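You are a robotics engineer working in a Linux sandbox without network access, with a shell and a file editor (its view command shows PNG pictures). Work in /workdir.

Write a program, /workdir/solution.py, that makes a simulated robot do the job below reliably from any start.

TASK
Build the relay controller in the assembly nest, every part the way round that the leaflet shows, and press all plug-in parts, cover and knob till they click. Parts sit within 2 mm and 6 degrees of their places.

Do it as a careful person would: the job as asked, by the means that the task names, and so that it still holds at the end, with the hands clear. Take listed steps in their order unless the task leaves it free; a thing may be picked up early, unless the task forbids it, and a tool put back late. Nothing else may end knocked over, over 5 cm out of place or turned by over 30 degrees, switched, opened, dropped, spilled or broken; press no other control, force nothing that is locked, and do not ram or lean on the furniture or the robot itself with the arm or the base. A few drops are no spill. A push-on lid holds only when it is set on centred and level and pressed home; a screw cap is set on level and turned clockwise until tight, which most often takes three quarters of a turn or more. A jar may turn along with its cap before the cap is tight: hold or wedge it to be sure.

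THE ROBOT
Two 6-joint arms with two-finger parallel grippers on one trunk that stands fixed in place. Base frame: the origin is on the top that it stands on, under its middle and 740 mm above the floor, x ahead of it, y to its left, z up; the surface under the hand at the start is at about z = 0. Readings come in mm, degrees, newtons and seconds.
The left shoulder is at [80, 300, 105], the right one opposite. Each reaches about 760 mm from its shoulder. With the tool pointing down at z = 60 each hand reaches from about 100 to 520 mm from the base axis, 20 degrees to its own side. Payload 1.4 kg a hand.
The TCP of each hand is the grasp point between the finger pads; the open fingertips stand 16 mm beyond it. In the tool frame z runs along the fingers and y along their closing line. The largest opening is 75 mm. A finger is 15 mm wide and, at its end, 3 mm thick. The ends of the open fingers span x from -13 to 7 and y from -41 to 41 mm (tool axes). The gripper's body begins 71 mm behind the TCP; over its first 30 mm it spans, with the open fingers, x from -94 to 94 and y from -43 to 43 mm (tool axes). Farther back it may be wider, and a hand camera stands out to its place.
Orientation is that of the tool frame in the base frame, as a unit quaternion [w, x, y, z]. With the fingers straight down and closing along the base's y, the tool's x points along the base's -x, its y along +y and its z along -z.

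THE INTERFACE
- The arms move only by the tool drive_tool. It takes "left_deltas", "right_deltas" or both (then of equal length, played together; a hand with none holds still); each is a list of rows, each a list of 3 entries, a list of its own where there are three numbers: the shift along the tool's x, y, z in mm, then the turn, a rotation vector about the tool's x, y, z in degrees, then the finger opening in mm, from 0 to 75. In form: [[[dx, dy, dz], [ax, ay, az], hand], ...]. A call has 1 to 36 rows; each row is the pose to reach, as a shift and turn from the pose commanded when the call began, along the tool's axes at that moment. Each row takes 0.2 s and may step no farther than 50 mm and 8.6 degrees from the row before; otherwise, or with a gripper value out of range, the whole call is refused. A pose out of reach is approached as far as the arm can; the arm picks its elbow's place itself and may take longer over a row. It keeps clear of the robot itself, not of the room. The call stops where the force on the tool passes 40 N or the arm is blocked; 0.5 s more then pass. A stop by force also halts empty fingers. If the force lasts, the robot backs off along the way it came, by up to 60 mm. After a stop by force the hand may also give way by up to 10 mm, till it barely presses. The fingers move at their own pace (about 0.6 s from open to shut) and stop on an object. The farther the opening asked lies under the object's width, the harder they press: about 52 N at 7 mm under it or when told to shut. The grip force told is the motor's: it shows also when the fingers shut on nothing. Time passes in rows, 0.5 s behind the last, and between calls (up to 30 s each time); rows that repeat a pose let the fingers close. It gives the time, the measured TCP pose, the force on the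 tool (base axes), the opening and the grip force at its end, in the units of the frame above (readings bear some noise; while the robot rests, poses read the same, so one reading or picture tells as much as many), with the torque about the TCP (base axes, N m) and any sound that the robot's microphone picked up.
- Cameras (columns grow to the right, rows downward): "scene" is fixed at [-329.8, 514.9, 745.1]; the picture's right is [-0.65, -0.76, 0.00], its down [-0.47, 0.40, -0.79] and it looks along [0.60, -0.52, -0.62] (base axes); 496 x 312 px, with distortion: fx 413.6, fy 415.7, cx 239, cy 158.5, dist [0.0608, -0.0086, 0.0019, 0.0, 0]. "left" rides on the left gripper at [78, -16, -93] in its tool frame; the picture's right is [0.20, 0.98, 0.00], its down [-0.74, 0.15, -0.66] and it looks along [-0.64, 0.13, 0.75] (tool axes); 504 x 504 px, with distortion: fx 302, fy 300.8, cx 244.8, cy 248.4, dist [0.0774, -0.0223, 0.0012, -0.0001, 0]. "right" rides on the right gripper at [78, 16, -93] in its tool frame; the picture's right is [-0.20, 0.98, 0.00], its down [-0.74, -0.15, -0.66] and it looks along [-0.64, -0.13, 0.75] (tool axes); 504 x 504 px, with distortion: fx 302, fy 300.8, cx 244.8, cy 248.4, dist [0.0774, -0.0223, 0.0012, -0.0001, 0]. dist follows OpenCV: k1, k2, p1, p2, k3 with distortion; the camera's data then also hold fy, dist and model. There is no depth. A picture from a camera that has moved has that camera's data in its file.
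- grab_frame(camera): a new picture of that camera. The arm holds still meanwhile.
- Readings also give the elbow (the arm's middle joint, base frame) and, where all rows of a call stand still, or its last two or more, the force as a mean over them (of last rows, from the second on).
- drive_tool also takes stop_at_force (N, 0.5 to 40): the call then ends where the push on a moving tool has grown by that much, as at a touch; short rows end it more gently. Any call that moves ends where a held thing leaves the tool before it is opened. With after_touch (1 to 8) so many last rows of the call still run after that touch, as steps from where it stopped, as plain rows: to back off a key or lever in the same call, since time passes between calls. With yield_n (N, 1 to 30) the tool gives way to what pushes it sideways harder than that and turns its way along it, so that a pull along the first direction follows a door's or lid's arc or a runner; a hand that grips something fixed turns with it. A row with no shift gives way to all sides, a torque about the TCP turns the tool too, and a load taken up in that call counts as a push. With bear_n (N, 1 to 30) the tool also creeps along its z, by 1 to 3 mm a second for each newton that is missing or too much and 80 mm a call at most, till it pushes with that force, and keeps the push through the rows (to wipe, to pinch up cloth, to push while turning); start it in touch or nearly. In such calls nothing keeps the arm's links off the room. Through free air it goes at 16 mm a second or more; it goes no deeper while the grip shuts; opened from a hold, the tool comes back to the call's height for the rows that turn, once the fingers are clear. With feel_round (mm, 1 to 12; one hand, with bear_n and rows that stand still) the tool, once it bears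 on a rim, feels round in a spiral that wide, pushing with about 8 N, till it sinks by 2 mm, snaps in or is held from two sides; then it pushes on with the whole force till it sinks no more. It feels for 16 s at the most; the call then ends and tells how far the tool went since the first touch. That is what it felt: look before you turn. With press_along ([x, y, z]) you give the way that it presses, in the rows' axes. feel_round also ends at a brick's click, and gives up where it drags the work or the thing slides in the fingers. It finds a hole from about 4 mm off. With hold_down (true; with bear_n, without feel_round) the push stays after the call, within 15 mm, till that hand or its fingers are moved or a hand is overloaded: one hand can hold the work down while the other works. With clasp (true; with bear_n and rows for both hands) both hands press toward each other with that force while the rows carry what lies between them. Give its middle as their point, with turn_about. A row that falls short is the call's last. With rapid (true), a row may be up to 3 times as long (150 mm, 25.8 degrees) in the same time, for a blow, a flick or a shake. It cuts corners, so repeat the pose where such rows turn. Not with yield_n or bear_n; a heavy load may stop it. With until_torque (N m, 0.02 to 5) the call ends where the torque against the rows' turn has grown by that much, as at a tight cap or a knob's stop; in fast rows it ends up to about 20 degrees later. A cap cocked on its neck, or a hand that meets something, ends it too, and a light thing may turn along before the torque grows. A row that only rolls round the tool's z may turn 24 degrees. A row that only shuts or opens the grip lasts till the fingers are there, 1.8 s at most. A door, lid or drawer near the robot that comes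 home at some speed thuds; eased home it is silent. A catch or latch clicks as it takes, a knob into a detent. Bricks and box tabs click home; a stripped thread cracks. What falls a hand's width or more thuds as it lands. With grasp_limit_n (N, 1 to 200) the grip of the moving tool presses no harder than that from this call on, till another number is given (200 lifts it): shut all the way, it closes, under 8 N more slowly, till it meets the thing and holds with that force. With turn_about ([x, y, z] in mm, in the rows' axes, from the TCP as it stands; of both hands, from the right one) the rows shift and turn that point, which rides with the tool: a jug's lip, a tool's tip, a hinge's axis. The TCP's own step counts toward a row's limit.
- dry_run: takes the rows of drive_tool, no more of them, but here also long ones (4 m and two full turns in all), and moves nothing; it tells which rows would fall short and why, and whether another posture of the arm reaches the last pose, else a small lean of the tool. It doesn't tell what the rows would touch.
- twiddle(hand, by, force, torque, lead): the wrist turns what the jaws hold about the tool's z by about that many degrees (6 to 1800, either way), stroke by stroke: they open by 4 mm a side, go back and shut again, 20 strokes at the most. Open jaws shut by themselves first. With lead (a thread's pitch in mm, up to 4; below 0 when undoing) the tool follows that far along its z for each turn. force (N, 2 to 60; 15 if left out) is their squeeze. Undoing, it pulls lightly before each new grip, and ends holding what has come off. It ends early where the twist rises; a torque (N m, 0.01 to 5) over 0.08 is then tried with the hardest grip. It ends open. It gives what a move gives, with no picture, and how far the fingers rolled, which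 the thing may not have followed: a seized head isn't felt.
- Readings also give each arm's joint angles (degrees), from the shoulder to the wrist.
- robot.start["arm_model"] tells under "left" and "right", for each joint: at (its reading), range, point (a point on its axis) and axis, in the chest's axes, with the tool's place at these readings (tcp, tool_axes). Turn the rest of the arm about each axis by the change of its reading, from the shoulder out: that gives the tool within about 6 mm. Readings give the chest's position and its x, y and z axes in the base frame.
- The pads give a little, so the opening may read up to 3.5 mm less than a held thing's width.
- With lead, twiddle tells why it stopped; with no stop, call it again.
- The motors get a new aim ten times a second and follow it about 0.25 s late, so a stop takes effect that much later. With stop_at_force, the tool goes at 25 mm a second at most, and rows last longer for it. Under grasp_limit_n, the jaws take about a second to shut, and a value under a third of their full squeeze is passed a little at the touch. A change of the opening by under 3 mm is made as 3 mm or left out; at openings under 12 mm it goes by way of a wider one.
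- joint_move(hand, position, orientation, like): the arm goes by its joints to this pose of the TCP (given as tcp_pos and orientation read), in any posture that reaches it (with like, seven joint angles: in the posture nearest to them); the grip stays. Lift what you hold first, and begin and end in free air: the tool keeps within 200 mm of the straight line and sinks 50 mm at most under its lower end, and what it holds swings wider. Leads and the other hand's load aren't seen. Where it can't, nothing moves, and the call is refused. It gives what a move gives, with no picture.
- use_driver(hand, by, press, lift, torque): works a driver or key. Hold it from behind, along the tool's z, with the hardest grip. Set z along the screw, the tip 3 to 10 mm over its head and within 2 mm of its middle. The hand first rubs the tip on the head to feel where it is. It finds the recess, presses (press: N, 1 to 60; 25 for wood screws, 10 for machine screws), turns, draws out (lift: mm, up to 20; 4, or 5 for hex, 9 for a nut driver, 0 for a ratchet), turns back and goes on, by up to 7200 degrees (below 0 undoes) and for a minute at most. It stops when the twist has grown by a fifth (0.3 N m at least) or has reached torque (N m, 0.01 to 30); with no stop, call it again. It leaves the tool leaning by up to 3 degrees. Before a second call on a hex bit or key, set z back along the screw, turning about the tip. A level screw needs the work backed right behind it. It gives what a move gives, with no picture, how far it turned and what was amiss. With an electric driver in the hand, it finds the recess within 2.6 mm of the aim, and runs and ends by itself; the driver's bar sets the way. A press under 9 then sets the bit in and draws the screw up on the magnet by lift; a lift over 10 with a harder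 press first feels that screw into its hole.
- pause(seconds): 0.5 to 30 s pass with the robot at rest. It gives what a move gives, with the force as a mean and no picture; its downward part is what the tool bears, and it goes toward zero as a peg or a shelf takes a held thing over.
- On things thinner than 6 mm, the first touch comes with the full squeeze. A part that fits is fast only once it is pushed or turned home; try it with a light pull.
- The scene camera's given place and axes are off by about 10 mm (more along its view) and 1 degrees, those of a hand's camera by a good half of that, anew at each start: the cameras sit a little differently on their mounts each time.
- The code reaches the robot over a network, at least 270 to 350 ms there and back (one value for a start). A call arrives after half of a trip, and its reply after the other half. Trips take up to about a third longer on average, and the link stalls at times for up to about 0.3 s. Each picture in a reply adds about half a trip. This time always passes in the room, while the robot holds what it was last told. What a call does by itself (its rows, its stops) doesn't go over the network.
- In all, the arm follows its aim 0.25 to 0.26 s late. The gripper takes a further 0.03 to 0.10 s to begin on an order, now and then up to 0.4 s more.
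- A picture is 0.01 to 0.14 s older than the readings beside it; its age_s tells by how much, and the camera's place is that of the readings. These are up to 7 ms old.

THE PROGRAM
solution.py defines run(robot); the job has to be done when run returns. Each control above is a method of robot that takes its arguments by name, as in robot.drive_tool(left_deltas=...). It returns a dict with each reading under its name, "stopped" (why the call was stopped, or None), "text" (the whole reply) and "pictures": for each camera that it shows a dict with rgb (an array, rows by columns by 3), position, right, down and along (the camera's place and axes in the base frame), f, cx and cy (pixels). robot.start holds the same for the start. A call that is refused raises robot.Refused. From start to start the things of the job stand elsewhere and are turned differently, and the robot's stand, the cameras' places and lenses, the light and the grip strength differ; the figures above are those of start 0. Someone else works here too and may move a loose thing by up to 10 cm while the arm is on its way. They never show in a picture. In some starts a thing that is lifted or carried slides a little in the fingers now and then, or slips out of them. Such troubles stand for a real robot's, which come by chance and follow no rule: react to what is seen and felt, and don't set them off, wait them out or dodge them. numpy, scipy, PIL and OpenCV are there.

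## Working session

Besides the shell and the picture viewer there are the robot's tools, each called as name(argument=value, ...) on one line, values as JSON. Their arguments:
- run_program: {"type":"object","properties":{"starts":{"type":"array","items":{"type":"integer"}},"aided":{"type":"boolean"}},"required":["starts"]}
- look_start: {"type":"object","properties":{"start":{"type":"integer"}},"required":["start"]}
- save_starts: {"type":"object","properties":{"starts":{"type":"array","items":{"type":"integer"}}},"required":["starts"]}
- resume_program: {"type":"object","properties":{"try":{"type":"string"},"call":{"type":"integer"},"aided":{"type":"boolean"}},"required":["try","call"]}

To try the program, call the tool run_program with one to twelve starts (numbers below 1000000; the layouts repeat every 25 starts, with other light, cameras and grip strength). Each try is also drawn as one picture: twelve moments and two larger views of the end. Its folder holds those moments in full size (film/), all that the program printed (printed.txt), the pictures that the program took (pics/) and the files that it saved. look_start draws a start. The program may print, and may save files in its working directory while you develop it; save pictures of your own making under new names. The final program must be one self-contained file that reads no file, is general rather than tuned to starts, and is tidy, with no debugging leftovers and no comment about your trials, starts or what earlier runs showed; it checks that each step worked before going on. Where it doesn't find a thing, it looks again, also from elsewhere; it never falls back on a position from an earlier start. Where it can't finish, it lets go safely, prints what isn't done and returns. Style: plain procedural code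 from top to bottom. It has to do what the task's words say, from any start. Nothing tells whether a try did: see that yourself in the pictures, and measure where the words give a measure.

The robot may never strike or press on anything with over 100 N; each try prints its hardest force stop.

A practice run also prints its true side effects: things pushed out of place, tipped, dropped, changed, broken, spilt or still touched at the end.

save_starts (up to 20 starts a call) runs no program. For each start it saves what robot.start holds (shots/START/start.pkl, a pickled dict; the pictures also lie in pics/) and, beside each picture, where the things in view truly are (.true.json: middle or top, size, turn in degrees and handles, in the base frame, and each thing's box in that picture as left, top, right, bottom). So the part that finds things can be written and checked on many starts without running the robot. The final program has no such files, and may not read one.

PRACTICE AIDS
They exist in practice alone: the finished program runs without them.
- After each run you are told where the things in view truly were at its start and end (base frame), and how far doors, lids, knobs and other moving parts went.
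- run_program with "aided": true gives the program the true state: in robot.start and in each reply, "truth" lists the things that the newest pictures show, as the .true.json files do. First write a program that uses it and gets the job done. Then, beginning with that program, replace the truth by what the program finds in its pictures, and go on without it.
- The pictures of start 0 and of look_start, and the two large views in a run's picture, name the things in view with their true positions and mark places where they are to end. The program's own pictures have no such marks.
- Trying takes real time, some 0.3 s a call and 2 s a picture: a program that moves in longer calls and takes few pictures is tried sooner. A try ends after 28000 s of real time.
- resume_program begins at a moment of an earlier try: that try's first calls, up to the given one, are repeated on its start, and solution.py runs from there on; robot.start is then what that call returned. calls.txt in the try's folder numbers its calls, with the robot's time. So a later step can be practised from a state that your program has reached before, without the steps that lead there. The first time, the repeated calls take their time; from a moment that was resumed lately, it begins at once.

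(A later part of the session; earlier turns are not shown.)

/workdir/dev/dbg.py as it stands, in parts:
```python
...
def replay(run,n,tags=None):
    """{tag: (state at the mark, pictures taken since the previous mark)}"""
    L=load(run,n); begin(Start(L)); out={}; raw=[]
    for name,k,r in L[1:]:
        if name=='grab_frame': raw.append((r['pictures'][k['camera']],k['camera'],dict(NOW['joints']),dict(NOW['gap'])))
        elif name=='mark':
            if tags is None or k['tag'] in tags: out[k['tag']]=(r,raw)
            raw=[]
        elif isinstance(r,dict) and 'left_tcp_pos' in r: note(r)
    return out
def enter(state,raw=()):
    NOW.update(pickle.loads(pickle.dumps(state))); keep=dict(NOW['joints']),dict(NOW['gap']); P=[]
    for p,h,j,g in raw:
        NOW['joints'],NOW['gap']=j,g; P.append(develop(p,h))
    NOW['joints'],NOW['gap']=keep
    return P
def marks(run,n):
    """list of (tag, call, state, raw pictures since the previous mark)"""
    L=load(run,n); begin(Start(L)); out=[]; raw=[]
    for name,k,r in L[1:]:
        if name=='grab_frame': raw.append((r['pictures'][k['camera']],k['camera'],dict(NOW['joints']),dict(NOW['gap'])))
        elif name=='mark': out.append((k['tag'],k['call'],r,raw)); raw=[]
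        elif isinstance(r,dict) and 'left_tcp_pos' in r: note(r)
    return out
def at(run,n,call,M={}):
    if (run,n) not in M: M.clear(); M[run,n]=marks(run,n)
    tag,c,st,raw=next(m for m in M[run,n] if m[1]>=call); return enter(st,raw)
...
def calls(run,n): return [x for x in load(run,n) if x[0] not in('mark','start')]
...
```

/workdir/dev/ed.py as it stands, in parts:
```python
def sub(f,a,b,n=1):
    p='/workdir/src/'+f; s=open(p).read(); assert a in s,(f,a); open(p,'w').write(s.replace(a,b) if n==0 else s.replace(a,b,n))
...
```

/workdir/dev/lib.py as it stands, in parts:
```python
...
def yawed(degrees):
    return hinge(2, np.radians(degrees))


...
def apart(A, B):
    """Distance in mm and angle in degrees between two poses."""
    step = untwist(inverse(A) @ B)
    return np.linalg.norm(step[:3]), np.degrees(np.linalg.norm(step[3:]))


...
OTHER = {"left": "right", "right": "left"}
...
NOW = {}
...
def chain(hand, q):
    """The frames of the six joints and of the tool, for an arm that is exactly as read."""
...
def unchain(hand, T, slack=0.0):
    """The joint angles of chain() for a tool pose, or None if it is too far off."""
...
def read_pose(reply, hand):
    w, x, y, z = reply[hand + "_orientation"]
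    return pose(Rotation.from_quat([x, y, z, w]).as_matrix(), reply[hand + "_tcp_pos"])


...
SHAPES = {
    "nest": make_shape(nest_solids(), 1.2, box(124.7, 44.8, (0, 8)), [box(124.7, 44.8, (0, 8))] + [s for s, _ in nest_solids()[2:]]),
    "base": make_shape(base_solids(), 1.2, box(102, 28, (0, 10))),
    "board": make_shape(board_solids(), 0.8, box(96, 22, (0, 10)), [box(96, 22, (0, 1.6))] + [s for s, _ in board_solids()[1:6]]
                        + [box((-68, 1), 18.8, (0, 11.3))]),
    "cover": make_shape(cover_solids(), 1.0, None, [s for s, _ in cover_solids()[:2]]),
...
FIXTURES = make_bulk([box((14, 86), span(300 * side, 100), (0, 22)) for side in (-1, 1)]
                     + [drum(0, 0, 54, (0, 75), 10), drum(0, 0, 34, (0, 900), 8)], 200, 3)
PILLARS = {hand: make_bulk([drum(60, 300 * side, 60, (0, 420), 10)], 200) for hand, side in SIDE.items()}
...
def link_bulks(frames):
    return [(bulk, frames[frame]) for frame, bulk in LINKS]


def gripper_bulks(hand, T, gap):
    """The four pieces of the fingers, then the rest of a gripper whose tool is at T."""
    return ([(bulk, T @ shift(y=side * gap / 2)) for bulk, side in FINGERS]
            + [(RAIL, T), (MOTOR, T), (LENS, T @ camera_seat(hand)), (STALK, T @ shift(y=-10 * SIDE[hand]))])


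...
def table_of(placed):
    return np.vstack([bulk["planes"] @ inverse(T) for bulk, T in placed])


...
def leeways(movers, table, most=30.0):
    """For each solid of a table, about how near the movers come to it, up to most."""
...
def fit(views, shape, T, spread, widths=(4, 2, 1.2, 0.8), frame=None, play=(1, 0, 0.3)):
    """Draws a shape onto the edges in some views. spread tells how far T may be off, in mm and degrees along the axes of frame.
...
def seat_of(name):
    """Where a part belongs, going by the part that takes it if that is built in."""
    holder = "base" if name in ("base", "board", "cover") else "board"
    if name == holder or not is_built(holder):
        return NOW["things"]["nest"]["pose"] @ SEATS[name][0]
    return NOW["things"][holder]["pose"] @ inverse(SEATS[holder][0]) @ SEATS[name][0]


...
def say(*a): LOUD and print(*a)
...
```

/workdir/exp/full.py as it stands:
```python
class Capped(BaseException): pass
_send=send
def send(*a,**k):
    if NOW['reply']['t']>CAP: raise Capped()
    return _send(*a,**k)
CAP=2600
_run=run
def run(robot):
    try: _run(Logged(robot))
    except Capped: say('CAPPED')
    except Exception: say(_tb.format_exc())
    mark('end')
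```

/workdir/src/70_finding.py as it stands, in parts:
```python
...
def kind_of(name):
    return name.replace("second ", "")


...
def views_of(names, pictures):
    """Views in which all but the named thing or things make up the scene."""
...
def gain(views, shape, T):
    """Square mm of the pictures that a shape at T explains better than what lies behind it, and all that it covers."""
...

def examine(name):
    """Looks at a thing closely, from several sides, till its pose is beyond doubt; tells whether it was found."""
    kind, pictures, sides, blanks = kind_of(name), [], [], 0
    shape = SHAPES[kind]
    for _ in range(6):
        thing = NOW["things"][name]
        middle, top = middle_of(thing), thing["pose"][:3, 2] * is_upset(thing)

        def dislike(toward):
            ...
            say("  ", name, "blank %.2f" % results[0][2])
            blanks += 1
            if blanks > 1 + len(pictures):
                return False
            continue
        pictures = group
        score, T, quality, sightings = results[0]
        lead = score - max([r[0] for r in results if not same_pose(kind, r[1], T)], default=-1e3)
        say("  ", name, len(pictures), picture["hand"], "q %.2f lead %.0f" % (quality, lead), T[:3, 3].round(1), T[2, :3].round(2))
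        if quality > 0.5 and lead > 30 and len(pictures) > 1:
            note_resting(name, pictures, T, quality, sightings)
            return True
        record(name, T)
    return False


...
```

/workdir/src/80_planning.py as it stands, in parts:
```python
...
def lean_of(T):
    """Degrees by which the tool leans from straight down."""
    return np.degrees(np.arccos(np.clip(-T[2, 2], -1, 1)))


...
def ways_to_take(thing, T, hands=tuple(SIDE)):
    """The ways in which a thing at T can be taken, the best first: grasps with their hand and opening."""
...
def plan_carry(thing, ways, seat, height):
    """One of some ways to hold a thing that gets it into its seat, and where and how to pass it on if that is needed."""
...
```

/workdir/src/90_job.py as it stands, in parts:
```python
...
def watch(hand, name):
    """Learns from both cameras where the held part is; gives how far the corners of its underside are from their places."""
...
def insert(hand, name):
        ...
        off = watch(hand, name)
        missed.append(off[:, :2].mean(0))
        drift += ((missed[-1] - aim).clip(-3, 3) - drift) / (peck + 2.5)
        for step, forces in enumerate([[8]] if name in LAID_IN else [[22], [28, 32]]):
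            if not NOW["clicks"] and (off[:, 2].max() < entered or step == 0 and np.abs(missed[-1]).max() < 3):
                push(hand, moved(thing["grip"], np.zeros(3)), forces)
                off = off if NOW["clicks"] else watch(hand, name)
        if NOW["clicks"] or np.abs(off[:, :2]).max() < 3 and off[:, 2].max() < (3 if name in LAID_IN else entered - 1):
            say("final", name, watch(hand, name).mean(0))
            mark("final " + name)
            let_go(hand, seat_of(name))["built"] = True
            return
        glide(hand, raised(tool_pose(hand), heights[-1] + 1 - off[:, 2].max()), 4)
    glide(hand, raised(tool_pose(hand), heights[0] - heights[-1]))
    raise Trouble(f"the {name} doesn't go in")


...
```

```bash
cd /workdir/dev; python - <<'E'
from ed import *
sub('70_finding.py','''        say("  ", name, len(pictures), picture["hand"], "q''','''        if kind == "base":
            lead, (T, quality, sightings) = tell_ends_apart(name, pictures, T)
        say("  ", name, len(pictures), picture["hand"], "q''')
sub('70_finding.py','''def examine(name):''','''def tell_ends_apart(name, pictures, T):
    """For a large thing whose ends look nearly alike: by how much the likelier way round leads, and its fit that way."""
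    shape, views = SHAPES[kind_of(name)], views_of(name, pictures)
    lead = gain(views, shape, T)[0] - gain(views, shape, T @ yawed(180))[0]
    return abs(lead), fit(views, shape, T @ yawed(180 * (lead < 0)), (3, 3, 3, 3, 3, 3), (1.8, 1.2, 0.8))


def examine(name):''')
sub('90_job.py','''            say("final", name, watch(hand, name).mean(0))
''','')
E
cd ..; ./build.sh exp/full.py; cd dev; python - <<'E'
from dbg import *
for run,n,c0 in [(25,521,26),(25,521,193),(25,506,67),(24,413,47)]:
    for tag,c,st,raw in marks(run,n):
        if c==c0 and tag=='plan base':
            P=enter(st,raw[-2:]); T=NOW['things']['base']['pose']
            lead,(F,q,s)=tell_ends_apart('base',P,T); print(run,n,lead,q,apart(T,F))
E
grep -n "base\|TROUBLE" ../runs/024_start413/dbg.txt | grep -v "reg\|watch" | cut -c1-150 | head -70
```

```text
25 521 0.0 0.8288580808073815 (np.float64(1.3552519234713105), np.float64(2.0011699258461233))
25 521 224.4053637984107 0.851032133462705 (np.float64(0.361757199668526), np.float64(0.7306452500342416))
25 506 46.334710743802134 0.8667811203824993 (np.float64(0.19696871357475557), np.float64(0.36638822247840874))
24 413 23.167355371901067 0.8510155438404133 (np.float64(1.7458455924461347), np.float64(0.579858358540456))
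11:  44    92    base 1 right q 0.87 lead 28 [ 77.8 133.6  -6.9] [-0.   -0.03  1.  ]
12:  47   100    base 2 right q 0.85 lead 60 [ 73.9 131.1  -2. ] [ 0.01 -0.    1.  ]
14:  47   100 carry base ('right', 5) None
15:  47   100 ## plan base real 196 cpu 31
18:  54   118 TROUBLE the fingers missed the base
19:  54   118 ## trouble base real 208 cpu 32
21:  61   138    base 1 right q 0.84 lead 455 [ 80.1 132.4  -5.9] [-0.   -0.02  1.  ]
22:  64   146    base 2 right q 0.83 lead 89 [ 78.1 129.3  -2.8] [-0.    0.01  1.  ]
24:  64   146 carry base ('right', 11) None
25:  64   146 ## plan base real 246 cpu 39
28:  70   162 TROUBLE the fingers missed the base
29:  70   162 ## trouble base real 259 cpu 39
31:  79   180    base 1 left q 0.86 lead 49 [ 69.  129.1  -0.4] [-0.    0.07  1.  ]
32:  82   189    base 2 right q 0.86 lead 179 [ 73.2 130.3   1.2] [ 0.01 -0.    1.  ]
34:  82   189 carry base ('right', 19) None
35:  82   189 ## plan base real 296 cpu 46
38:  88   202 TROUBLE the fingers missed the base
39:  88   202 ## trouble base real 309 cpu 46
41:  94   214    base 1 right q 0.84 lead 164 [ 78.9 131.5  -6.5] [-0.   -0.02  1.  ]
42:  97   222    base 2 right q 0.81 lead 106 [ 73.5 129.7  -2.2] [0.01 0.   1.  ]
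44:  97   222 carry base ('right', 17) None
45:  97   222 ## plan base real 338 cpu 53
48: 104   240 TROUBLE the fingers missed the base
49: 104   240 ## trouble base real 351 cpu 53
51: 111   260    base 1 right q 0.83 lead 98 [ 79.4 132.2  -7.3] [ 0.   -0.03  1.  ]
52: 114   268    base 2 right q 0.72 lead 248 [ 76.1 129.4  -1. ] [0.02 0.   1.  ]
54: 114   268 carry base ('right', 28) None
55: 114   268 ## plan base real 388 cpu 61
58: 120   285 TROUBLE the fingers missed the base
59: 120   285 ## trouble base real 401 cpu 61
61: 129   302    base 1 left q 0.82 lead 290 [ 71.  128.5  -2.2] [-0.01  0.08  1.  ]
62: 132   311    base 2 right q 0.85 lead 377 [ 73.5 129.5   0.6] [ 0. -0.  1.]
64: 132   311 carry base ('right', 10) None
65: 132   311 ## plan base real 430 cpu 68
68: 138   325 TROUBLE the fingers missed the base
69: 138   325 ## trouble base real 439 cpu 68
71: 144   340    base 1 right q 0.83 lead 151 [ 80.1 132.1  -8.8] [ 0.   -0.04  1.  ]
72: 147   348    base 2 right q 0.76 lead 270 [ 76.7 128.9  -0.4] [0.02 0.01 1.  ]
74: 147   348 carry base ('right', 32) None
75: 147   348 ## plan base real 466 cpu 76
78: 153   365 TROUBLE the fingers missed the base
79: 153   365 ## trouble base real 479 cpu 76
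81: 160   381    base 1 right q 0.84 lead 403 [ 79.7 132.7  -8.8] [ 0.   -0.04  1.  ]
82: 163   389    base 2 right q 0.79 lead 310 [ 74.8 129.6  -2.4] [ 0.02 -0.    1.  ]
84: 163   389 carry base ('right', 29) None
85: 163   389 ## plan base real 506 cpu 82
90: 171   404 carry base ('right', 0) None
91: 171   404 ## held base real 520 cpu 83
99: 182   425 ## lined base real 551 cpu 85
107: 192   432 final base [0.63 0.32 0.34]
108: 192   432 ## final base real 570 cpu 86
109: 194   437 ## built base real 572 cpu 86
421: 593  1181 TROUBLE the right arm can't reach that far
```

```bash
cd /workdir; sed -n '15,19p;25,29p;85,91p' runs/024_start413/dbg.txt | cut -c1-170; diff <(sed -n '/^def close_on/,/^def draw_back/p' src_r24/85_handling.py) <(sed -n '/^def close_on/,/^def draw_back/p' src/85_handling.py); diff src_r24/35_bulk.py src/35_bulk.py; cat src/35_bulk.py
```

```text
  47   100 ## plan base real 196 cpu 31
  49   112    hover q 0.87 [ 1.5  0.6 -1.7 -0.1  0.  -0. ]
  51   115    settled 1 [-0.41  0.34 -1.  ]
  54   118 TROUBLE the fingers missed the base
  54   118 ## trouble base real 208 cpu 32
  64   146 ## plan base real 246 cpu 39
  66   156    hover q 0.86 [ 2.7 -0.8 -1.5 -0.   0.1 -0.5]
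  67   158    settled 0 [ 1.38 -0.25 -0.45]
  70   162 TROUBLE the fingers missed the base
  70   162 ## trouble base real 259 cpu 39
 163   389 ## plan base real 506 cpu 82
 165   396    hover q 0.87 [ 2.6 -2.5 -4.  -0.4 -0.4 -1. ]
 166   398    settled 0 [0.26 0.13 0.66]
 169   402    closed [-0.  -0.1 -1.5 -0.3  0.  -0. ] 55.2 56
 171   404    held q 0.86 [0.86] [-0.4 -0.4 -1.4  0.  -0.   0.1] 2
 171   404 carry base ('right', 0) None
 171   404 ## held base real 520 cpu 83
6c6
<         T, quality = sight(thing, snap(hand), (4, 4, 4, 0.7, 0.7, 0.7) if "grip" in thing else (2.5, 2.5, 1, 0.7, 0.7, 1.5))
---
>         T = sight(thing, snap(hand), (4, 4, 4, 0.7, 0.7, 0.7) if "grip" in thing else (2.5, 2.5, 1, 0.7, 0.7, 1.5))
8,10c8
<         say("   hover q %.2f" % quality, np.round(off * [1, 1, 1, 57, 57, 57], 1))
<         if quality < 0.4:
<             raise Trouble(f"the {thing['name']} isn't where it was")
---
>         say("   hover", np.round(off * [1, 1, 1, 57, 57, 57], 1))
# ---------------------------------------------------------------- keeping clear
# What moves is a list of (bulk, pose). What it must keep clear of is a table of planes, 12 for each convex solid.

LINKS = [(frame, make_bulk([cloud], 45, 8)) for frame, cloud in [
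    (0, box(40, 40, (-90, 35))), (1, box(33, 40, (-33, 297))), (2, box(33, 38, 33) + box((-90, -30), 33, (30, 70))),
    (2, box((-90, -30), 36, (30, 275))), (3, box((-98, 35), 33, (20, 105))), (4, box(32, 32, (-30, 60)))]]
FIXTURES = make_bulk([box((14, 86), span(300 * side, 100), (0, 22)) for side in (-1, 1)]
                     + [drum(0, 0, 54, (0, 75), 10), drum(0, 0, 34, (0, 900), 8)], 200, 3)
PILLARS = {hand: make_bulk([drum(60, 300 * side, 60, (0, 420), 10)], 200) for hand, side in SIDE.items()}
FLOOR = make_bulk([box(2000, 2000, (-100, 0))], 4000)
WALL = make_bulk([box(2000, (100, 200), 2000)], 4000)
MARK = make_bulk([box((-125, -111), 10, (7, 9))])
RAIL = make_bulk([box((-94, 7), 43, (-84, -64)), box((-80, 2), 43, (-102, -84))], 18, 3)
MOTOR = make_bulk([drum(-44, 0, 31, (-170, -100), 10)], 25, 4)
LENS = make_bulk([box(12, 12, (-28, 2))], 10, 3)
STALK = make_bulk([box((-16, 78), 6, (-122, -104))], 15, 3)


def finger_bulks(side):
    sections = [[(x, side * y, z) for x in (back, 6.7) for y in (inner, outer)] for z, back, inner, outer in FINGER + [(-74, -94, 4.5, 25)]]
    clouds = [a + b for a, b in zip(sections, sections[1:])]
    return make_bulk(clouds[:3], 4), make_bulk([clouds[3], clouds[4], clouds[5] + clouds[6]], 12, 1)


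FINGERS = [(bulk, side) for side in (-1, 1) for bulk in finger_bulks(side)]


def link_bulks(frames):
    return [(bulk, frames[frame]) for frame, bulk in LINKS]


def gripper_bulks(hand, T, gap):
    """The four pieces of the fingers, then the rest of a gripper whose tool is at T."""
    return ([(bulk, T @ shift(y=side * gap / 2)) for bulk, side in FINGERS]
            + [(RAIL, T), (MOTOR, T), (LENS, T @ camera_seat(hand)), (STALK, T @ shift(y=-10 * SIDE[hand]))])


def held_bulks(hand, T):
    thing = NOW["held"].get(hand)
    return [(SHAPES[thing["kind"]]["bulk"], T @ thing["grip"])] if thing else []


def arm_bulks(hand, q, gap=None):
    frames = true_chain(hand, q)
    return gripper_bulks(hand, frames[-1], NOW["gap"][hand] if gap is None else gap) + held_bulks(hand, frames[-1]) + link_bulks(frames)


def table_of(placed):
    return np.vstack([bulk["planes"] @ inverse(T) for bulk, T in placed])


def surroundings(skip=(), floor=0):
    """The table of the mat, the robot's fixed parts, the wall behind the leaflet and all things at rest but those to skip.

    The leaflet is only card: the more often a step has failed, the nearer to it the hands may come.
    """
    tables = [table_of([(FLOOR, shift(z=floor)), (FIXTURES, np.eye(4))])]
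    for thing in NOW["things"].values():
        if not any(thing is other for other in [*skip, *NOW["held"].values()]):
            tables.append(table_of([(SHAPES[thing["kind"]]["bulk"], thing["pose"])]))
            if thing["kind"] == "leaflet":
                tables[-1:] = tables[-1] + (0, 0, 0, NOW["doubt"] / 5), table_of([(WALL, thing["pose"])])
    return np.vstack(tables)


def leeways(movers, table, most=30.0):
    """For each solid of a table, about how near the movers come to it, up to most."""
    gaps = np.full(len(table), float(most))
    for bulk, T in movers:
        near = np.flatnonzero((table @ (T @ bulk["middle"])).max(1) < bulk["radius"] + most)
        if len(near):
            gaps[near] = np.minimum(gaps[near], (table[near] @ T @ bulk["skin"]).max(1).min(1) - bulk["padding"])
    return gaps


def leeway(movers, table, most=30.0):
    return leeways(movers, table, most).min()


def arm_leeways(hand, q, table, most=30.0, gap=None):
    """leeways() of a whole arm, with those of its hand from its own shoulder and upper arm at the end."""
    movers = arm_bulks(hand, q, gap)
    return np.append(leeways(movers[:-6] + movers[-4:], table, most), leeways(movers[:-6], table_of(movers[-6:-4]), most))
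```

```bash
cd /workdir; diff <(sed -n '/^def strain/,/^def ways_to_take/p' src_r24/80_planning.py) <(sed -n '/^def strain/,/^def ways_to_take/p' src/80_planning.py); cat brief.sh 2>/dev/null || cat dev/brief.sh
```

```text
#!/bin/bash
# brief.sh run [start] : key lines of the logs
for d in /workdir/runs/$(printf %03d $1)_start${2:-*}; do echo "== $d"; python3 - $d <<'P'
import sys,re
out=[];pecks=0;pushes=0
for l in open(sys.argv[1]+'/dbg.txt'):
    l=re.sub(r' +',' ',l.strip()); w=l.split(' ',2)
    if len(w)<3 or not w[0].isdigit(): out.append('\n'+l[:150]); continue
    t=w[2]
    if t.startswith('## lined'): pecks+=1
    elif t.startswith('push 22') or t.startswith('push 8'): pushes+=1
    elif t.startswith('## built'): out.append('=> %s @%s/%ss pecks %d pushes %d\n'%(t[9:].split(' real')[0],w[0],w[1],pecks,pushes)); pecks=pushes=0
    elif t.startswith('move'): out.append('[%s %s]'%(w[0],'drag' if '(' in t and t.split('(')[0].rstrip().endswith(('[]','None')) else 'move '+' '.join(t.split('(')[0].split()[1:])))
    elif re.match('TROUBLE|stopped|LEFT|CAPPED|REFUSED|Traceback',t): out.append('{%s %s}'%(w[0],t.split(';')[0].replace('TROUBLE ','')[:90]))
    elif t.startswith('heard'): out.append(t[6:])
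    elif 'blank' in t: out.append('blank')
print(' '+' '.join(out),'(pecks %d)'%pecks if pecks else '')
P
done
```

```bash
cd /workdir/dev; python - <<'E'
from dbg import *
L=calls(24,413)
for i in range(48,56):
    n,k,r=L[i-1]
    if n!='grab_frame': print(i,n,{a:(len(b) if isinstance(b,list) else b) for a,b in k.items()},r['text'][:600].replace('\n',' | '))
at(24,413,47)
t=NOW['things']['base']; print(t['pose'])
for w in ways_to_take(t,t['pose'])[:8]: print(w['hand'],round(w['cost']),(t['pose']@w['tool'])[:3,3],lean_of(t['pose']@w['tool']))
print(plan_carry(t,ways_to_take(t,t['pose']),seat_of('base'),18))
E
ls -la ../src_r24 ../src_r25 | head -30
```

```text
48 drive_tool {'right_deltas': 29} t: 111.8 | left_tcp_pos: [81.7, 543.7, 225.9] | left_orientation: [0.127, -0.664, 0.727, 0.118] | left_contact_force: [0.1, -0.6, -0.5] | left_ft_torque: [0.01, 0.0, -0.01] | left_finger_gap: 0.0 | left_grip_force: 43.9 | left_joint angles: [-84.8, -10.2, 0.0, 90.2, 80.0, 90.2, 0.0] | left_elbow: [58.0, 272.9, 365.1] | right_tcp_pos: [70.7, 145.1, 59.2] | right_orientation: [-0.007, 0.127, 0.991, 0.038] | right_contact_force: [0.2, -2.4, -0.5] | right_ft_torque: [0.01, 0.01, 0.01] | right_finger_gap: 69.1 | right_grip_force: 0.1 | right_joint angles: [82.7, 34.1, 0.0, 75.5, 66.0, 89.2, 97.4] | right_elbow: [81.2, -133.0, 324
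50 drive_tool {'right_deltas': 2} t: 113.7 | left_tcp_pos: [81.7, 543.7, 225.9] | left_orientation: [0.127, -0.664, 0.727, 0.118] | left_contact_force: [-0.7, -0.7, -0.3] | left_ft_torque: [0.01, 0.01, -0.01] | left_finger_gap: 0.0 | left_grip_force: 43.8 | left_joint angles: [-84.8, -10.2, 0.0, 90.2, 80.0, 90.2, 0.0] | left_elbow: [58.0, 272.9, 365.1] | right_tcp_pos: [67.2, 146.7, 49.8] | right_orientation: [-0.008, 0.126, 0.991, 0.041] | right_contact_force: [0.6, 1.8, 1.2] | right_ft_torque: [-0.11, -0.02, 0.05] | right_finger_gap: 69.1 | right_grip_force: 0.0 | right_joint angles: [83.1, 34.4, 0.0, 77.4, 63.5, 89.1, 97.7] | right_elbow: [80.0, -131.8, 3
51 drive_tool {'right_deltas': 1} t: 114.8 | left_tcp_pos: [81.7, 543.8, 226.0] | left_orientation: [0.127, -0.664, 0.727, 0.118] | left_contact_force: [0.1, -0.6, 0.4] | left_ft_torque: [0.02, -0.03, -0.01] | left_finger_gap: 0.0 | left_grip_force: 43.7 | left_joint angles: [-84.8, -10.2, 0.0, 90.2, 80.0, 90.2, 0.0] | left_elbow: [58.0, 272.9, 365.1] | right_tcp_pos: [69.7, 145.9, 49.0] | right_orientation: [-0.008, 0.128, 0.991, 0.04] | right_contact_force: [0.1, 0.6, -0.3] | right_ft_torque: [0.0, -0.01, -0.01] | right_finger_gap: 69.1 | right_grip_force: 0.0 | right_joint angles: [82.8, 34.3, 0.0, 77.6, 63.5, 89.1, 97.5] | right_elbow: [80.9, -132.9, 323
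52 drive_tool {'right_deltas': 3} t: 116.0 | left_tcp_pos: [81.7, 543.8, 226.0] | left_orientation: [0.127, -0.664, 0.727, 0.118] | left_contact_force: [0.5, -0.1, -0.7] | left_ft_torque: [0.02, 0.0, -0.03] | left_finger_gap: 0.0 | left_grip_force: 43.5 | left_joint angles: [-84.8, -10.2, 0.0, 90.2, 80.0, 90.2, 0.0] | left_elbow: [58.0, 272.9, 365.1] | right_tcp_pos: [69.2, 146.3, 43.4] | right_orientation: [-0.008, 0.128, 0.991, 0.04] | right_contact_force: [0.1, -0.3, 0.6] | right_ft_torque: [-0.04, 0.01, 0.02] | right_finger_gap: 69.1 | right_grip_force: 0.0 | right_joint angles: [82.9, 34.5, 0.0, 78.5, 62.2, 89.1, 97.5] | right_elbow: [81.1, -131.9, 322.
53 drive_tool {'right_deltas': 1} t: 117.0 | left_tcp_pos: [81.7, 543.8, 226.0] | left_orientation: [0.127, -0.664, 0.727, 0.118] | left_contact_force: [0.2, -0.2, -0.1] | left_mean force: [-0.13, -0.36, -0.75] | left_ft_torque: [0.0, 0.0, 0.02] | left_finger_gap: 0.0 | left_grip_force: 44.1 | left_joint angles: [-84.8, -10.2, 0.0, 90.2, 80.0, 90.2, 0.0] | left_elbow: [58.0, 272.9, 365.1] | right_tcp_pos: [69.2, 146.3, 43.5] | right_orientation: [-0.008, 0.128, 0.991, 0.04] | right_contact_force: [0.0, 0.1, 0.7] | right_mean force: [0.04, 0.0, 0.05] | right_ft_torque: [-0.04, 0.01, -0.05] | right_finger_gap: 69.1 | right_grip_force: 0.1 | right_joint angles: [
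54 drive_tool {'right_deltas': 3} t: 118.5 | left_tcp_pos: [81.7, 543.8, 226.0] | left_orientation: [0.127, -0.664, 0.727, 0.118] | left_contact_force: [-0.4, -0.1, -0.1] | left_ft_torque: [0.03, 0.01, -0.01] | left_finger_gap: 0.0 | left_grip_force: 44.0 | left_joint angles: [-84.8, -10.2, 0.0, 90.2, 80.0, 90.2, 0.0] | left_elbow: [58.0, 272.9, 365.1] | right_tcp_pos: [70.9, 144.1, 86.5] | right_orientation: [-0.009, 0.127, 0.991, 0.035] | right_contact_force: [0.1, -1.1, -0.3] | right_ft_torque: [0.04, -0.02, -0.03] | right_finger_gap: 69.1 | right_grip_force: 0.0 | right_joint angles: [82.6, 33.9, 0.0, 69.7, 72.4, 89.0, 97.3] | right_elbow: [81.8, -134.1,
55 drive_tool {'left_deltas': 28} t: 125.5 | left_tcp_pos: [213.4, 370.3, 197.8] | left_orientation: [0.17, -0.21, 0.962, 0.033] | left_contact_force: [0.6, -1.3, -1.6] | left_ft_torque: [0.03, -0.01, -0.05] | left_finger_gap: 0.0 | left_grip_force: 43.3 | left_joint angles: [-25.1, -27.8, 0.0, 108.2, 79.7, 89.4, -0.4] | left_elbow: [-34.0, 256.0, 338.0] | right_tcp_pos: [71.6, 144.5, 88.2] | right_orientation: [-0.008, 0.128, 0.991, 0.038] | right_contact_force: [0.2, 7.2, 1.8] | right_ft_torque: [-0.03, -0.03, -0.07] | right_finger_gap: 69.1 | right_grip_force: 0.1 | right_joint angles: [82.5, 33.7, 0.0, 69.7, 72.3, 89.0, 97.3] | right_elbow: [81.9, -135.0
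[[ -0.95  -0.31   0.    74.68]
 [  0.31  -0.95  -0.   130.93]
 [  0.    -0.     1.    -0.14]
 [  0.     0.     0.     1.  ]]
left 5 [ 74.71 130.92  18.36] 0.10350459812293229
right 5 [ 74.71 130.92  18.36] 0.10350459812293229
left 5 [ 74.71 130.92  18.36] 0.10350459812293229
left 13 [ 76.53 130.33  18.19] 10.101944035557887
right 13 [ 76.53 130.33  18.19] 10.101944035557887
left 14 [ 72.89 131.5   18.19] 9.898088023251438
left 19 [ 41.4  141.67  18.42] 0.10350459812293229
left 19 [ 41.4  141.67  18.42] 0.10350459812293229
({'tool': array([[ 1. , -0. , -0. ,  0. ],
       [-0. , -1. ,  0. , -0. ],
       [-0. ,  0. , -1. , 18.5],
       [ 0. ,  0. ,  0. ,  1. ]]), 'width': 56, 'cost': np.float64(5.047187202202309), 'hand': 'right', 'opening': 69}, None, None)
../src_r24:
total 144
drwxr-xr-x  2 agent agent  4096 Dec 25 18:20 .
drwxr-xr-x 17 agent agent  4096 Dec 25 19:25 ..
-rw-r--r--  1 agent agent  2333 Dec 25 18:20 10_geometry.py
-rw-r--r--  1 agent agent  8745 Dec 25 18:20 20_arms.py
-rw-r--r--  1 agent agent 10903 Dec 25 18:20 30_shapes.py
-rw-r--r--  1 agent agent  4025 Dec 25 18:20 35_bulk.py
-rw-r--r--  1 agent agent 25427 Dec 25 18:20 40_vision.py
-rw-r--r--  1 agent agent  5153 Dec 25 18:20 50_calibration.py
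-rw-r--r--  1 agent agent 10382 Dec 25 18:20 60_motion.py
-rw-r--r--  1 agent agent 15456 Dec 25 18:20 70_finding.py
-rw-r--r--  1 agent agent 14035 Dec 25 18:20 80_planning.py
-rw-r--r--  1 agent agent  7411 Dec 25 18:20 85_handling.py
-rw-r--r--  1 agent agent 14515 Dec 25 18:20 90_job.py

../src_r25:
total 144
drwxr-xr-x  2 agent agent  4096 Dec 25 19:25 .
drwxr-xr-x 17 agent agent  4096 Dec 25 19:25 ..
-rw-r--r--  1 agent agent  2333 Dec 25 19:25 10_geometry.py
-rw-r--r--  1 agent agent  8745 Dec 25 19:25 20_arms.py
-rw-r--r--  1 agent agent 10903 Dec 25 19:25 30_shapes.py
-rw-r--r--  1 agent agent  4025 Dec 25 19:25 35_bulk.py
-rw-r--r--  1 agent agent 25427 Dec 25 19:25 40_vision.py
-rw-r--r--  1 agent agent  5153 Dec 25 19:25 50_calibration.py
-rw-r--r--  1 agent agent 10163 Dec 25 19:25 60_motion.py
-rw-r--r--  1 agent agent 15456 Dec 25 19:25 70_finding.py
-rw-r--r--  1 agent agent 14251 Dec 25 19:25 80_planning.py
-rw-r--r--  1 agent agent  7444 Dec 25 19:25 85_handling.py
```

```bash
cd /workdir/dev; python - <<'E'
from dbg import *
L=calls(24,413)
for i in (52,53): print(L[i-1][1], L[i-1][2]['text'][600:].replace('\n',' | '), L[i-1][2]['stopped'])
at(24,413,47)
def rep(r,h):
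    q=unchain(h,read_pose(r,h),1); fr=chain(h,q)
    mv=gripper_bulks(h,fr[-1],r[h+'_finger_gap'])+link_bulks(fr)
    tab=table_of([(FIXTURES,np.eye(4)),(PILLARS[OTHER[h]],np.eye(4))])
    print(np.degrees(q).round(1),fr[-1][:3,3].round(0)); print(np.array([leeways([m],tab,150) for m in mv]).round(0).T)
for i in (52,68,86,102,118,136,151,168,169):
    print(i,L[i-1][0]); 
    if L[i-1][0]=='drive_tool': rep(L[i-1][2],'right')
E
```

```text
{'right_deltas': [[[1.488363482635453, -0.5555011260159972, 6.493707055929445], [-0.13812898267176973, 0.13228211375308893, 0.07205971770561426], 69.0], [[1.891124987278193, -0.9565914339640074, 13.237641462694402], [-0.10198185951987132, 0.0686384860726218, -0.023207227624652955], 69.0], [[2.2053761709874706, -1.3308704924253618, 19.949523198351788], [-0.06947106105775239, 0.008677363627269884, -0.1052042067378349], 69.0]]} 0] | right hand out of reach, approached as far as the arm can: row 2 (row 2: the arm would meet the robot's body; short by 7.0 mm and 0.0 degrees) | right joints allow a turn about the tool's z of: [20.0, 0.0] | chest position: [-0.0, 0.0, 105.0] | chest axes: [[1.0, 0.0, 0.0], [0.0, 1.0, 0.0], [0.0, 0.0, 1.0]] None
{'right_deltas': [[[0.0, 0.0, 0.0], [0.0, 0.0, 0.0], 69.0]]} 82.9, 34.5, 0.0, 78.5, 62.2, 89.1, 97.5] | right_elbow: [81.2, -132.0, 323.0] | right joints allow a turn about the tool's z of: [20.0, 0.0] | chest position: [-0.0, 0.0, 105.0] | chest axes: [[1.0, 0.0, 0.0], [0.0, 1.0, 0.0], [0.0, 0.0, 1.0]] None
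52 drive_tool
[82.9 34.6 78.4 62.4 89.1 97.6] [ 69. 146.  43.]
[[150. 150. 150. 150. 150. 150. 150. 150. -18.  26. 150. 150. 150. 150.]
 [ 81.  83.  12.  31.  77. 110.  93. 119. 150. 150. 150. 150. 141. 112.]
 [ 62.  41. 134. 133.  54.  80.  99.  91. 150. 113. 150. 150.  88.  63.]
 [ 84.  61. 150. 150.  74.  87. 110. 112. 150.  50.  25.  19.  67.  72.]
 [127. 129.  55.  42.  56.  84.  62.  73. 150. 150. 150.  76.  15.  73.]]
68 drive_tool
[82.9 34.3 78.3 62.5 89.1 97.6] [ 69. 147.  46.]
[[150. 150. 150. 150. 150. 150. 150. 150. -18.  26. 150. 150. 150. 150.]
 [ 81.  83.  11.  34.  79. 113.  95. 122. 150. 150. 150. 150. 144. 115.]
 [ 62.  41. 134. 132.  54.  79.  99.  90. 150. 114. 150. 150.  91.  63.]
 [ 84.  61. 150. 150.  74.  86. 110. 112. 150.  51.  25.  18.  65.  71.]
 [127. 129.  55.  42.  56.  84.  63.  74. 150. 150. 150.  77.  15.  73.]]
86 drive_tool
[83.  34.6 77.7 63.1 89.  97.6] [ 68. 147.  47.]
[[150. 150. 150. 150. 150. 150. 150. 150. -18.  26. 150. 150. 150. 150.]
 [ 81.  83.  11.  34.  80. 114.  96. 122. 150. 150. 150. 150. 145. 115.]
 [ 62.  41. 134. 133.  54.  79.  99.  91. 150. 113. 150. 150.  92.  64.]
 [ 84.  61. 150. 150.  74.  86. 110. 112. 150.  50.  24.  18.  67.  72.]
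 [127. 129.  55.  41.  55.  83.  63.  74. 150. 150. 150.  76.  14.  73.]]
102 drive_tool
[82.9 34.6 78.2 62.7 89.2 97.5] [ 70. 146.  45.]
[[150. 150. 150. 150. 150. 150. 150. 150. -18.  26. 150. 150. 150. 150.]
 [ 81.  83.  12.  32.  78. 112.  94. 120. 150. 150. 150. 150. 142. 113.]
 [ 62.  41. 134. 133.  54.  80.  99.  91. 150. 113. 150. 150.  89.  63.]
 [ 84.  61. 150. 150.  74.  87. 110. 112. 150.  50.  25.  19.  66.  72.]
 [127. 129.  55.  42.  56.  84.  63.  73. 150. 150. 150.  76.  15.  73.]]
118 drive_tool
[82.8 34.6 77.5 63.2 89.  97.5] [ 69. 147.  48.]
[[150. 150. 150. 150. 150. 150. 150. 150. -18.  26. 150. 150. 150. 150.]
 [ 80.  82.  11.  35.  81. 114.  97. 123. 150. 150. 150. 150. 145. 116.]
 [ 63.  42. 135. 134.  55.  80. 100.  92. 150. 113. 150. 150.  92.  64.]
 [ 85.  62. 150. 150.  75.  87. 111. 112. 150.  50.  25.  19.  67.  72.]
 [126. 128.  54.  41.  55.  83.  62.  73. 150. 150. 150.  75.  14.  72.]]
136 drive_tool
[82.9 34.3 77.4 63.5 89.1 97.6] [ 69. 147.  50.]
[[150. 150. 150. 150. 150. 150. 150. 150. -18.  26. 150. 150. 150. 150.]
 [ 80.  82.  12.  38.  83. 117.  99. 126. 150. 150. 150. 150. 148. 119.]
 [ 63.  41. 135. 133.  54.  80.  99.  91. 150. 114. 150. 150.  95.  67.]
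 [ 84.  61. 150. 150.  74.  86. 110. 112. 150.  51.  25.  18.  66.  71.]
 [126. 128.  55.  41.  55.  83.  63.  73. 150. 150. 150.  76.  14.  73.]]
151 drive_tool
[83.  34.6 77.3 63.5 89.2 97.5] [ 69. 147.  48.]
[[150. 150. 150. 150. 150. 150. 150. 150. -18.  26. 150. 150. 150. 150.]
 [ 81.  83.  12.  36.  82. 115.  97. 124. 150. 150. 150. 150. 146. 117.]
 [ 62.  41. 134. 133.  54.  80.  99.  91. 150. 113. 150. 150.  93.  65.]
 [ 84.  61. 150. 150.  74.  87. 110. 112. 150.  50.  24.  18.  67.  72.]
 [127. 129.  55.  41.  55.  83.  63.  74. 150. 150. 150.  75.  13.  72.]]
168 drive_tool
[78.2 34.4 82.1 59.1 89.2 92.8] [104. 136.  28.]
[[150. 150. 150. 150. 150. 150. 150. 150. -18.  26. 150. 150. 150. 150.]
 [ 85.  87.  26.  25.  65.  97.  77. 104. 150. 150. 150. 150. 127.  99.]
 [ 81.  60. 140. 138.  66.  93.  89.  89. 150. 114. 150. 141.  74.  74.]
 [ 94.  73. 150. 150.  78. 108. 114. 112. 150.  58.  45.  43.  86.  90.]
 [131. 133.  75.  66.  70. 107.  58.  77. 150. 150. 150.  88.  46.  89.]]
169 drive_tool
[78.2 34.4 82.1 59.  89.2 92.8] [104. 136.  28.]
[[150. 150. 150. 150. 150. 150. 150. 150. -18.  26. 150. 150. 150. 150.]
 [ 85.  87.  26.  25.  65.  97.  77. 104. 150. 150. 150. 150. 127.  98.]
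 [ 81.  60. 140. 138.  66.  93.  89.  89. 150. 114. 150. 141.  74.  74.]
 [ 94.  73. 150. 150.  78. 108. 114. 112. 150.  58.  45.  43.  86.  90.]
 [131. 133.  75.  66.  70. 107.  58.  77. 150. 150. 150.  88.  46.  89.]]
```

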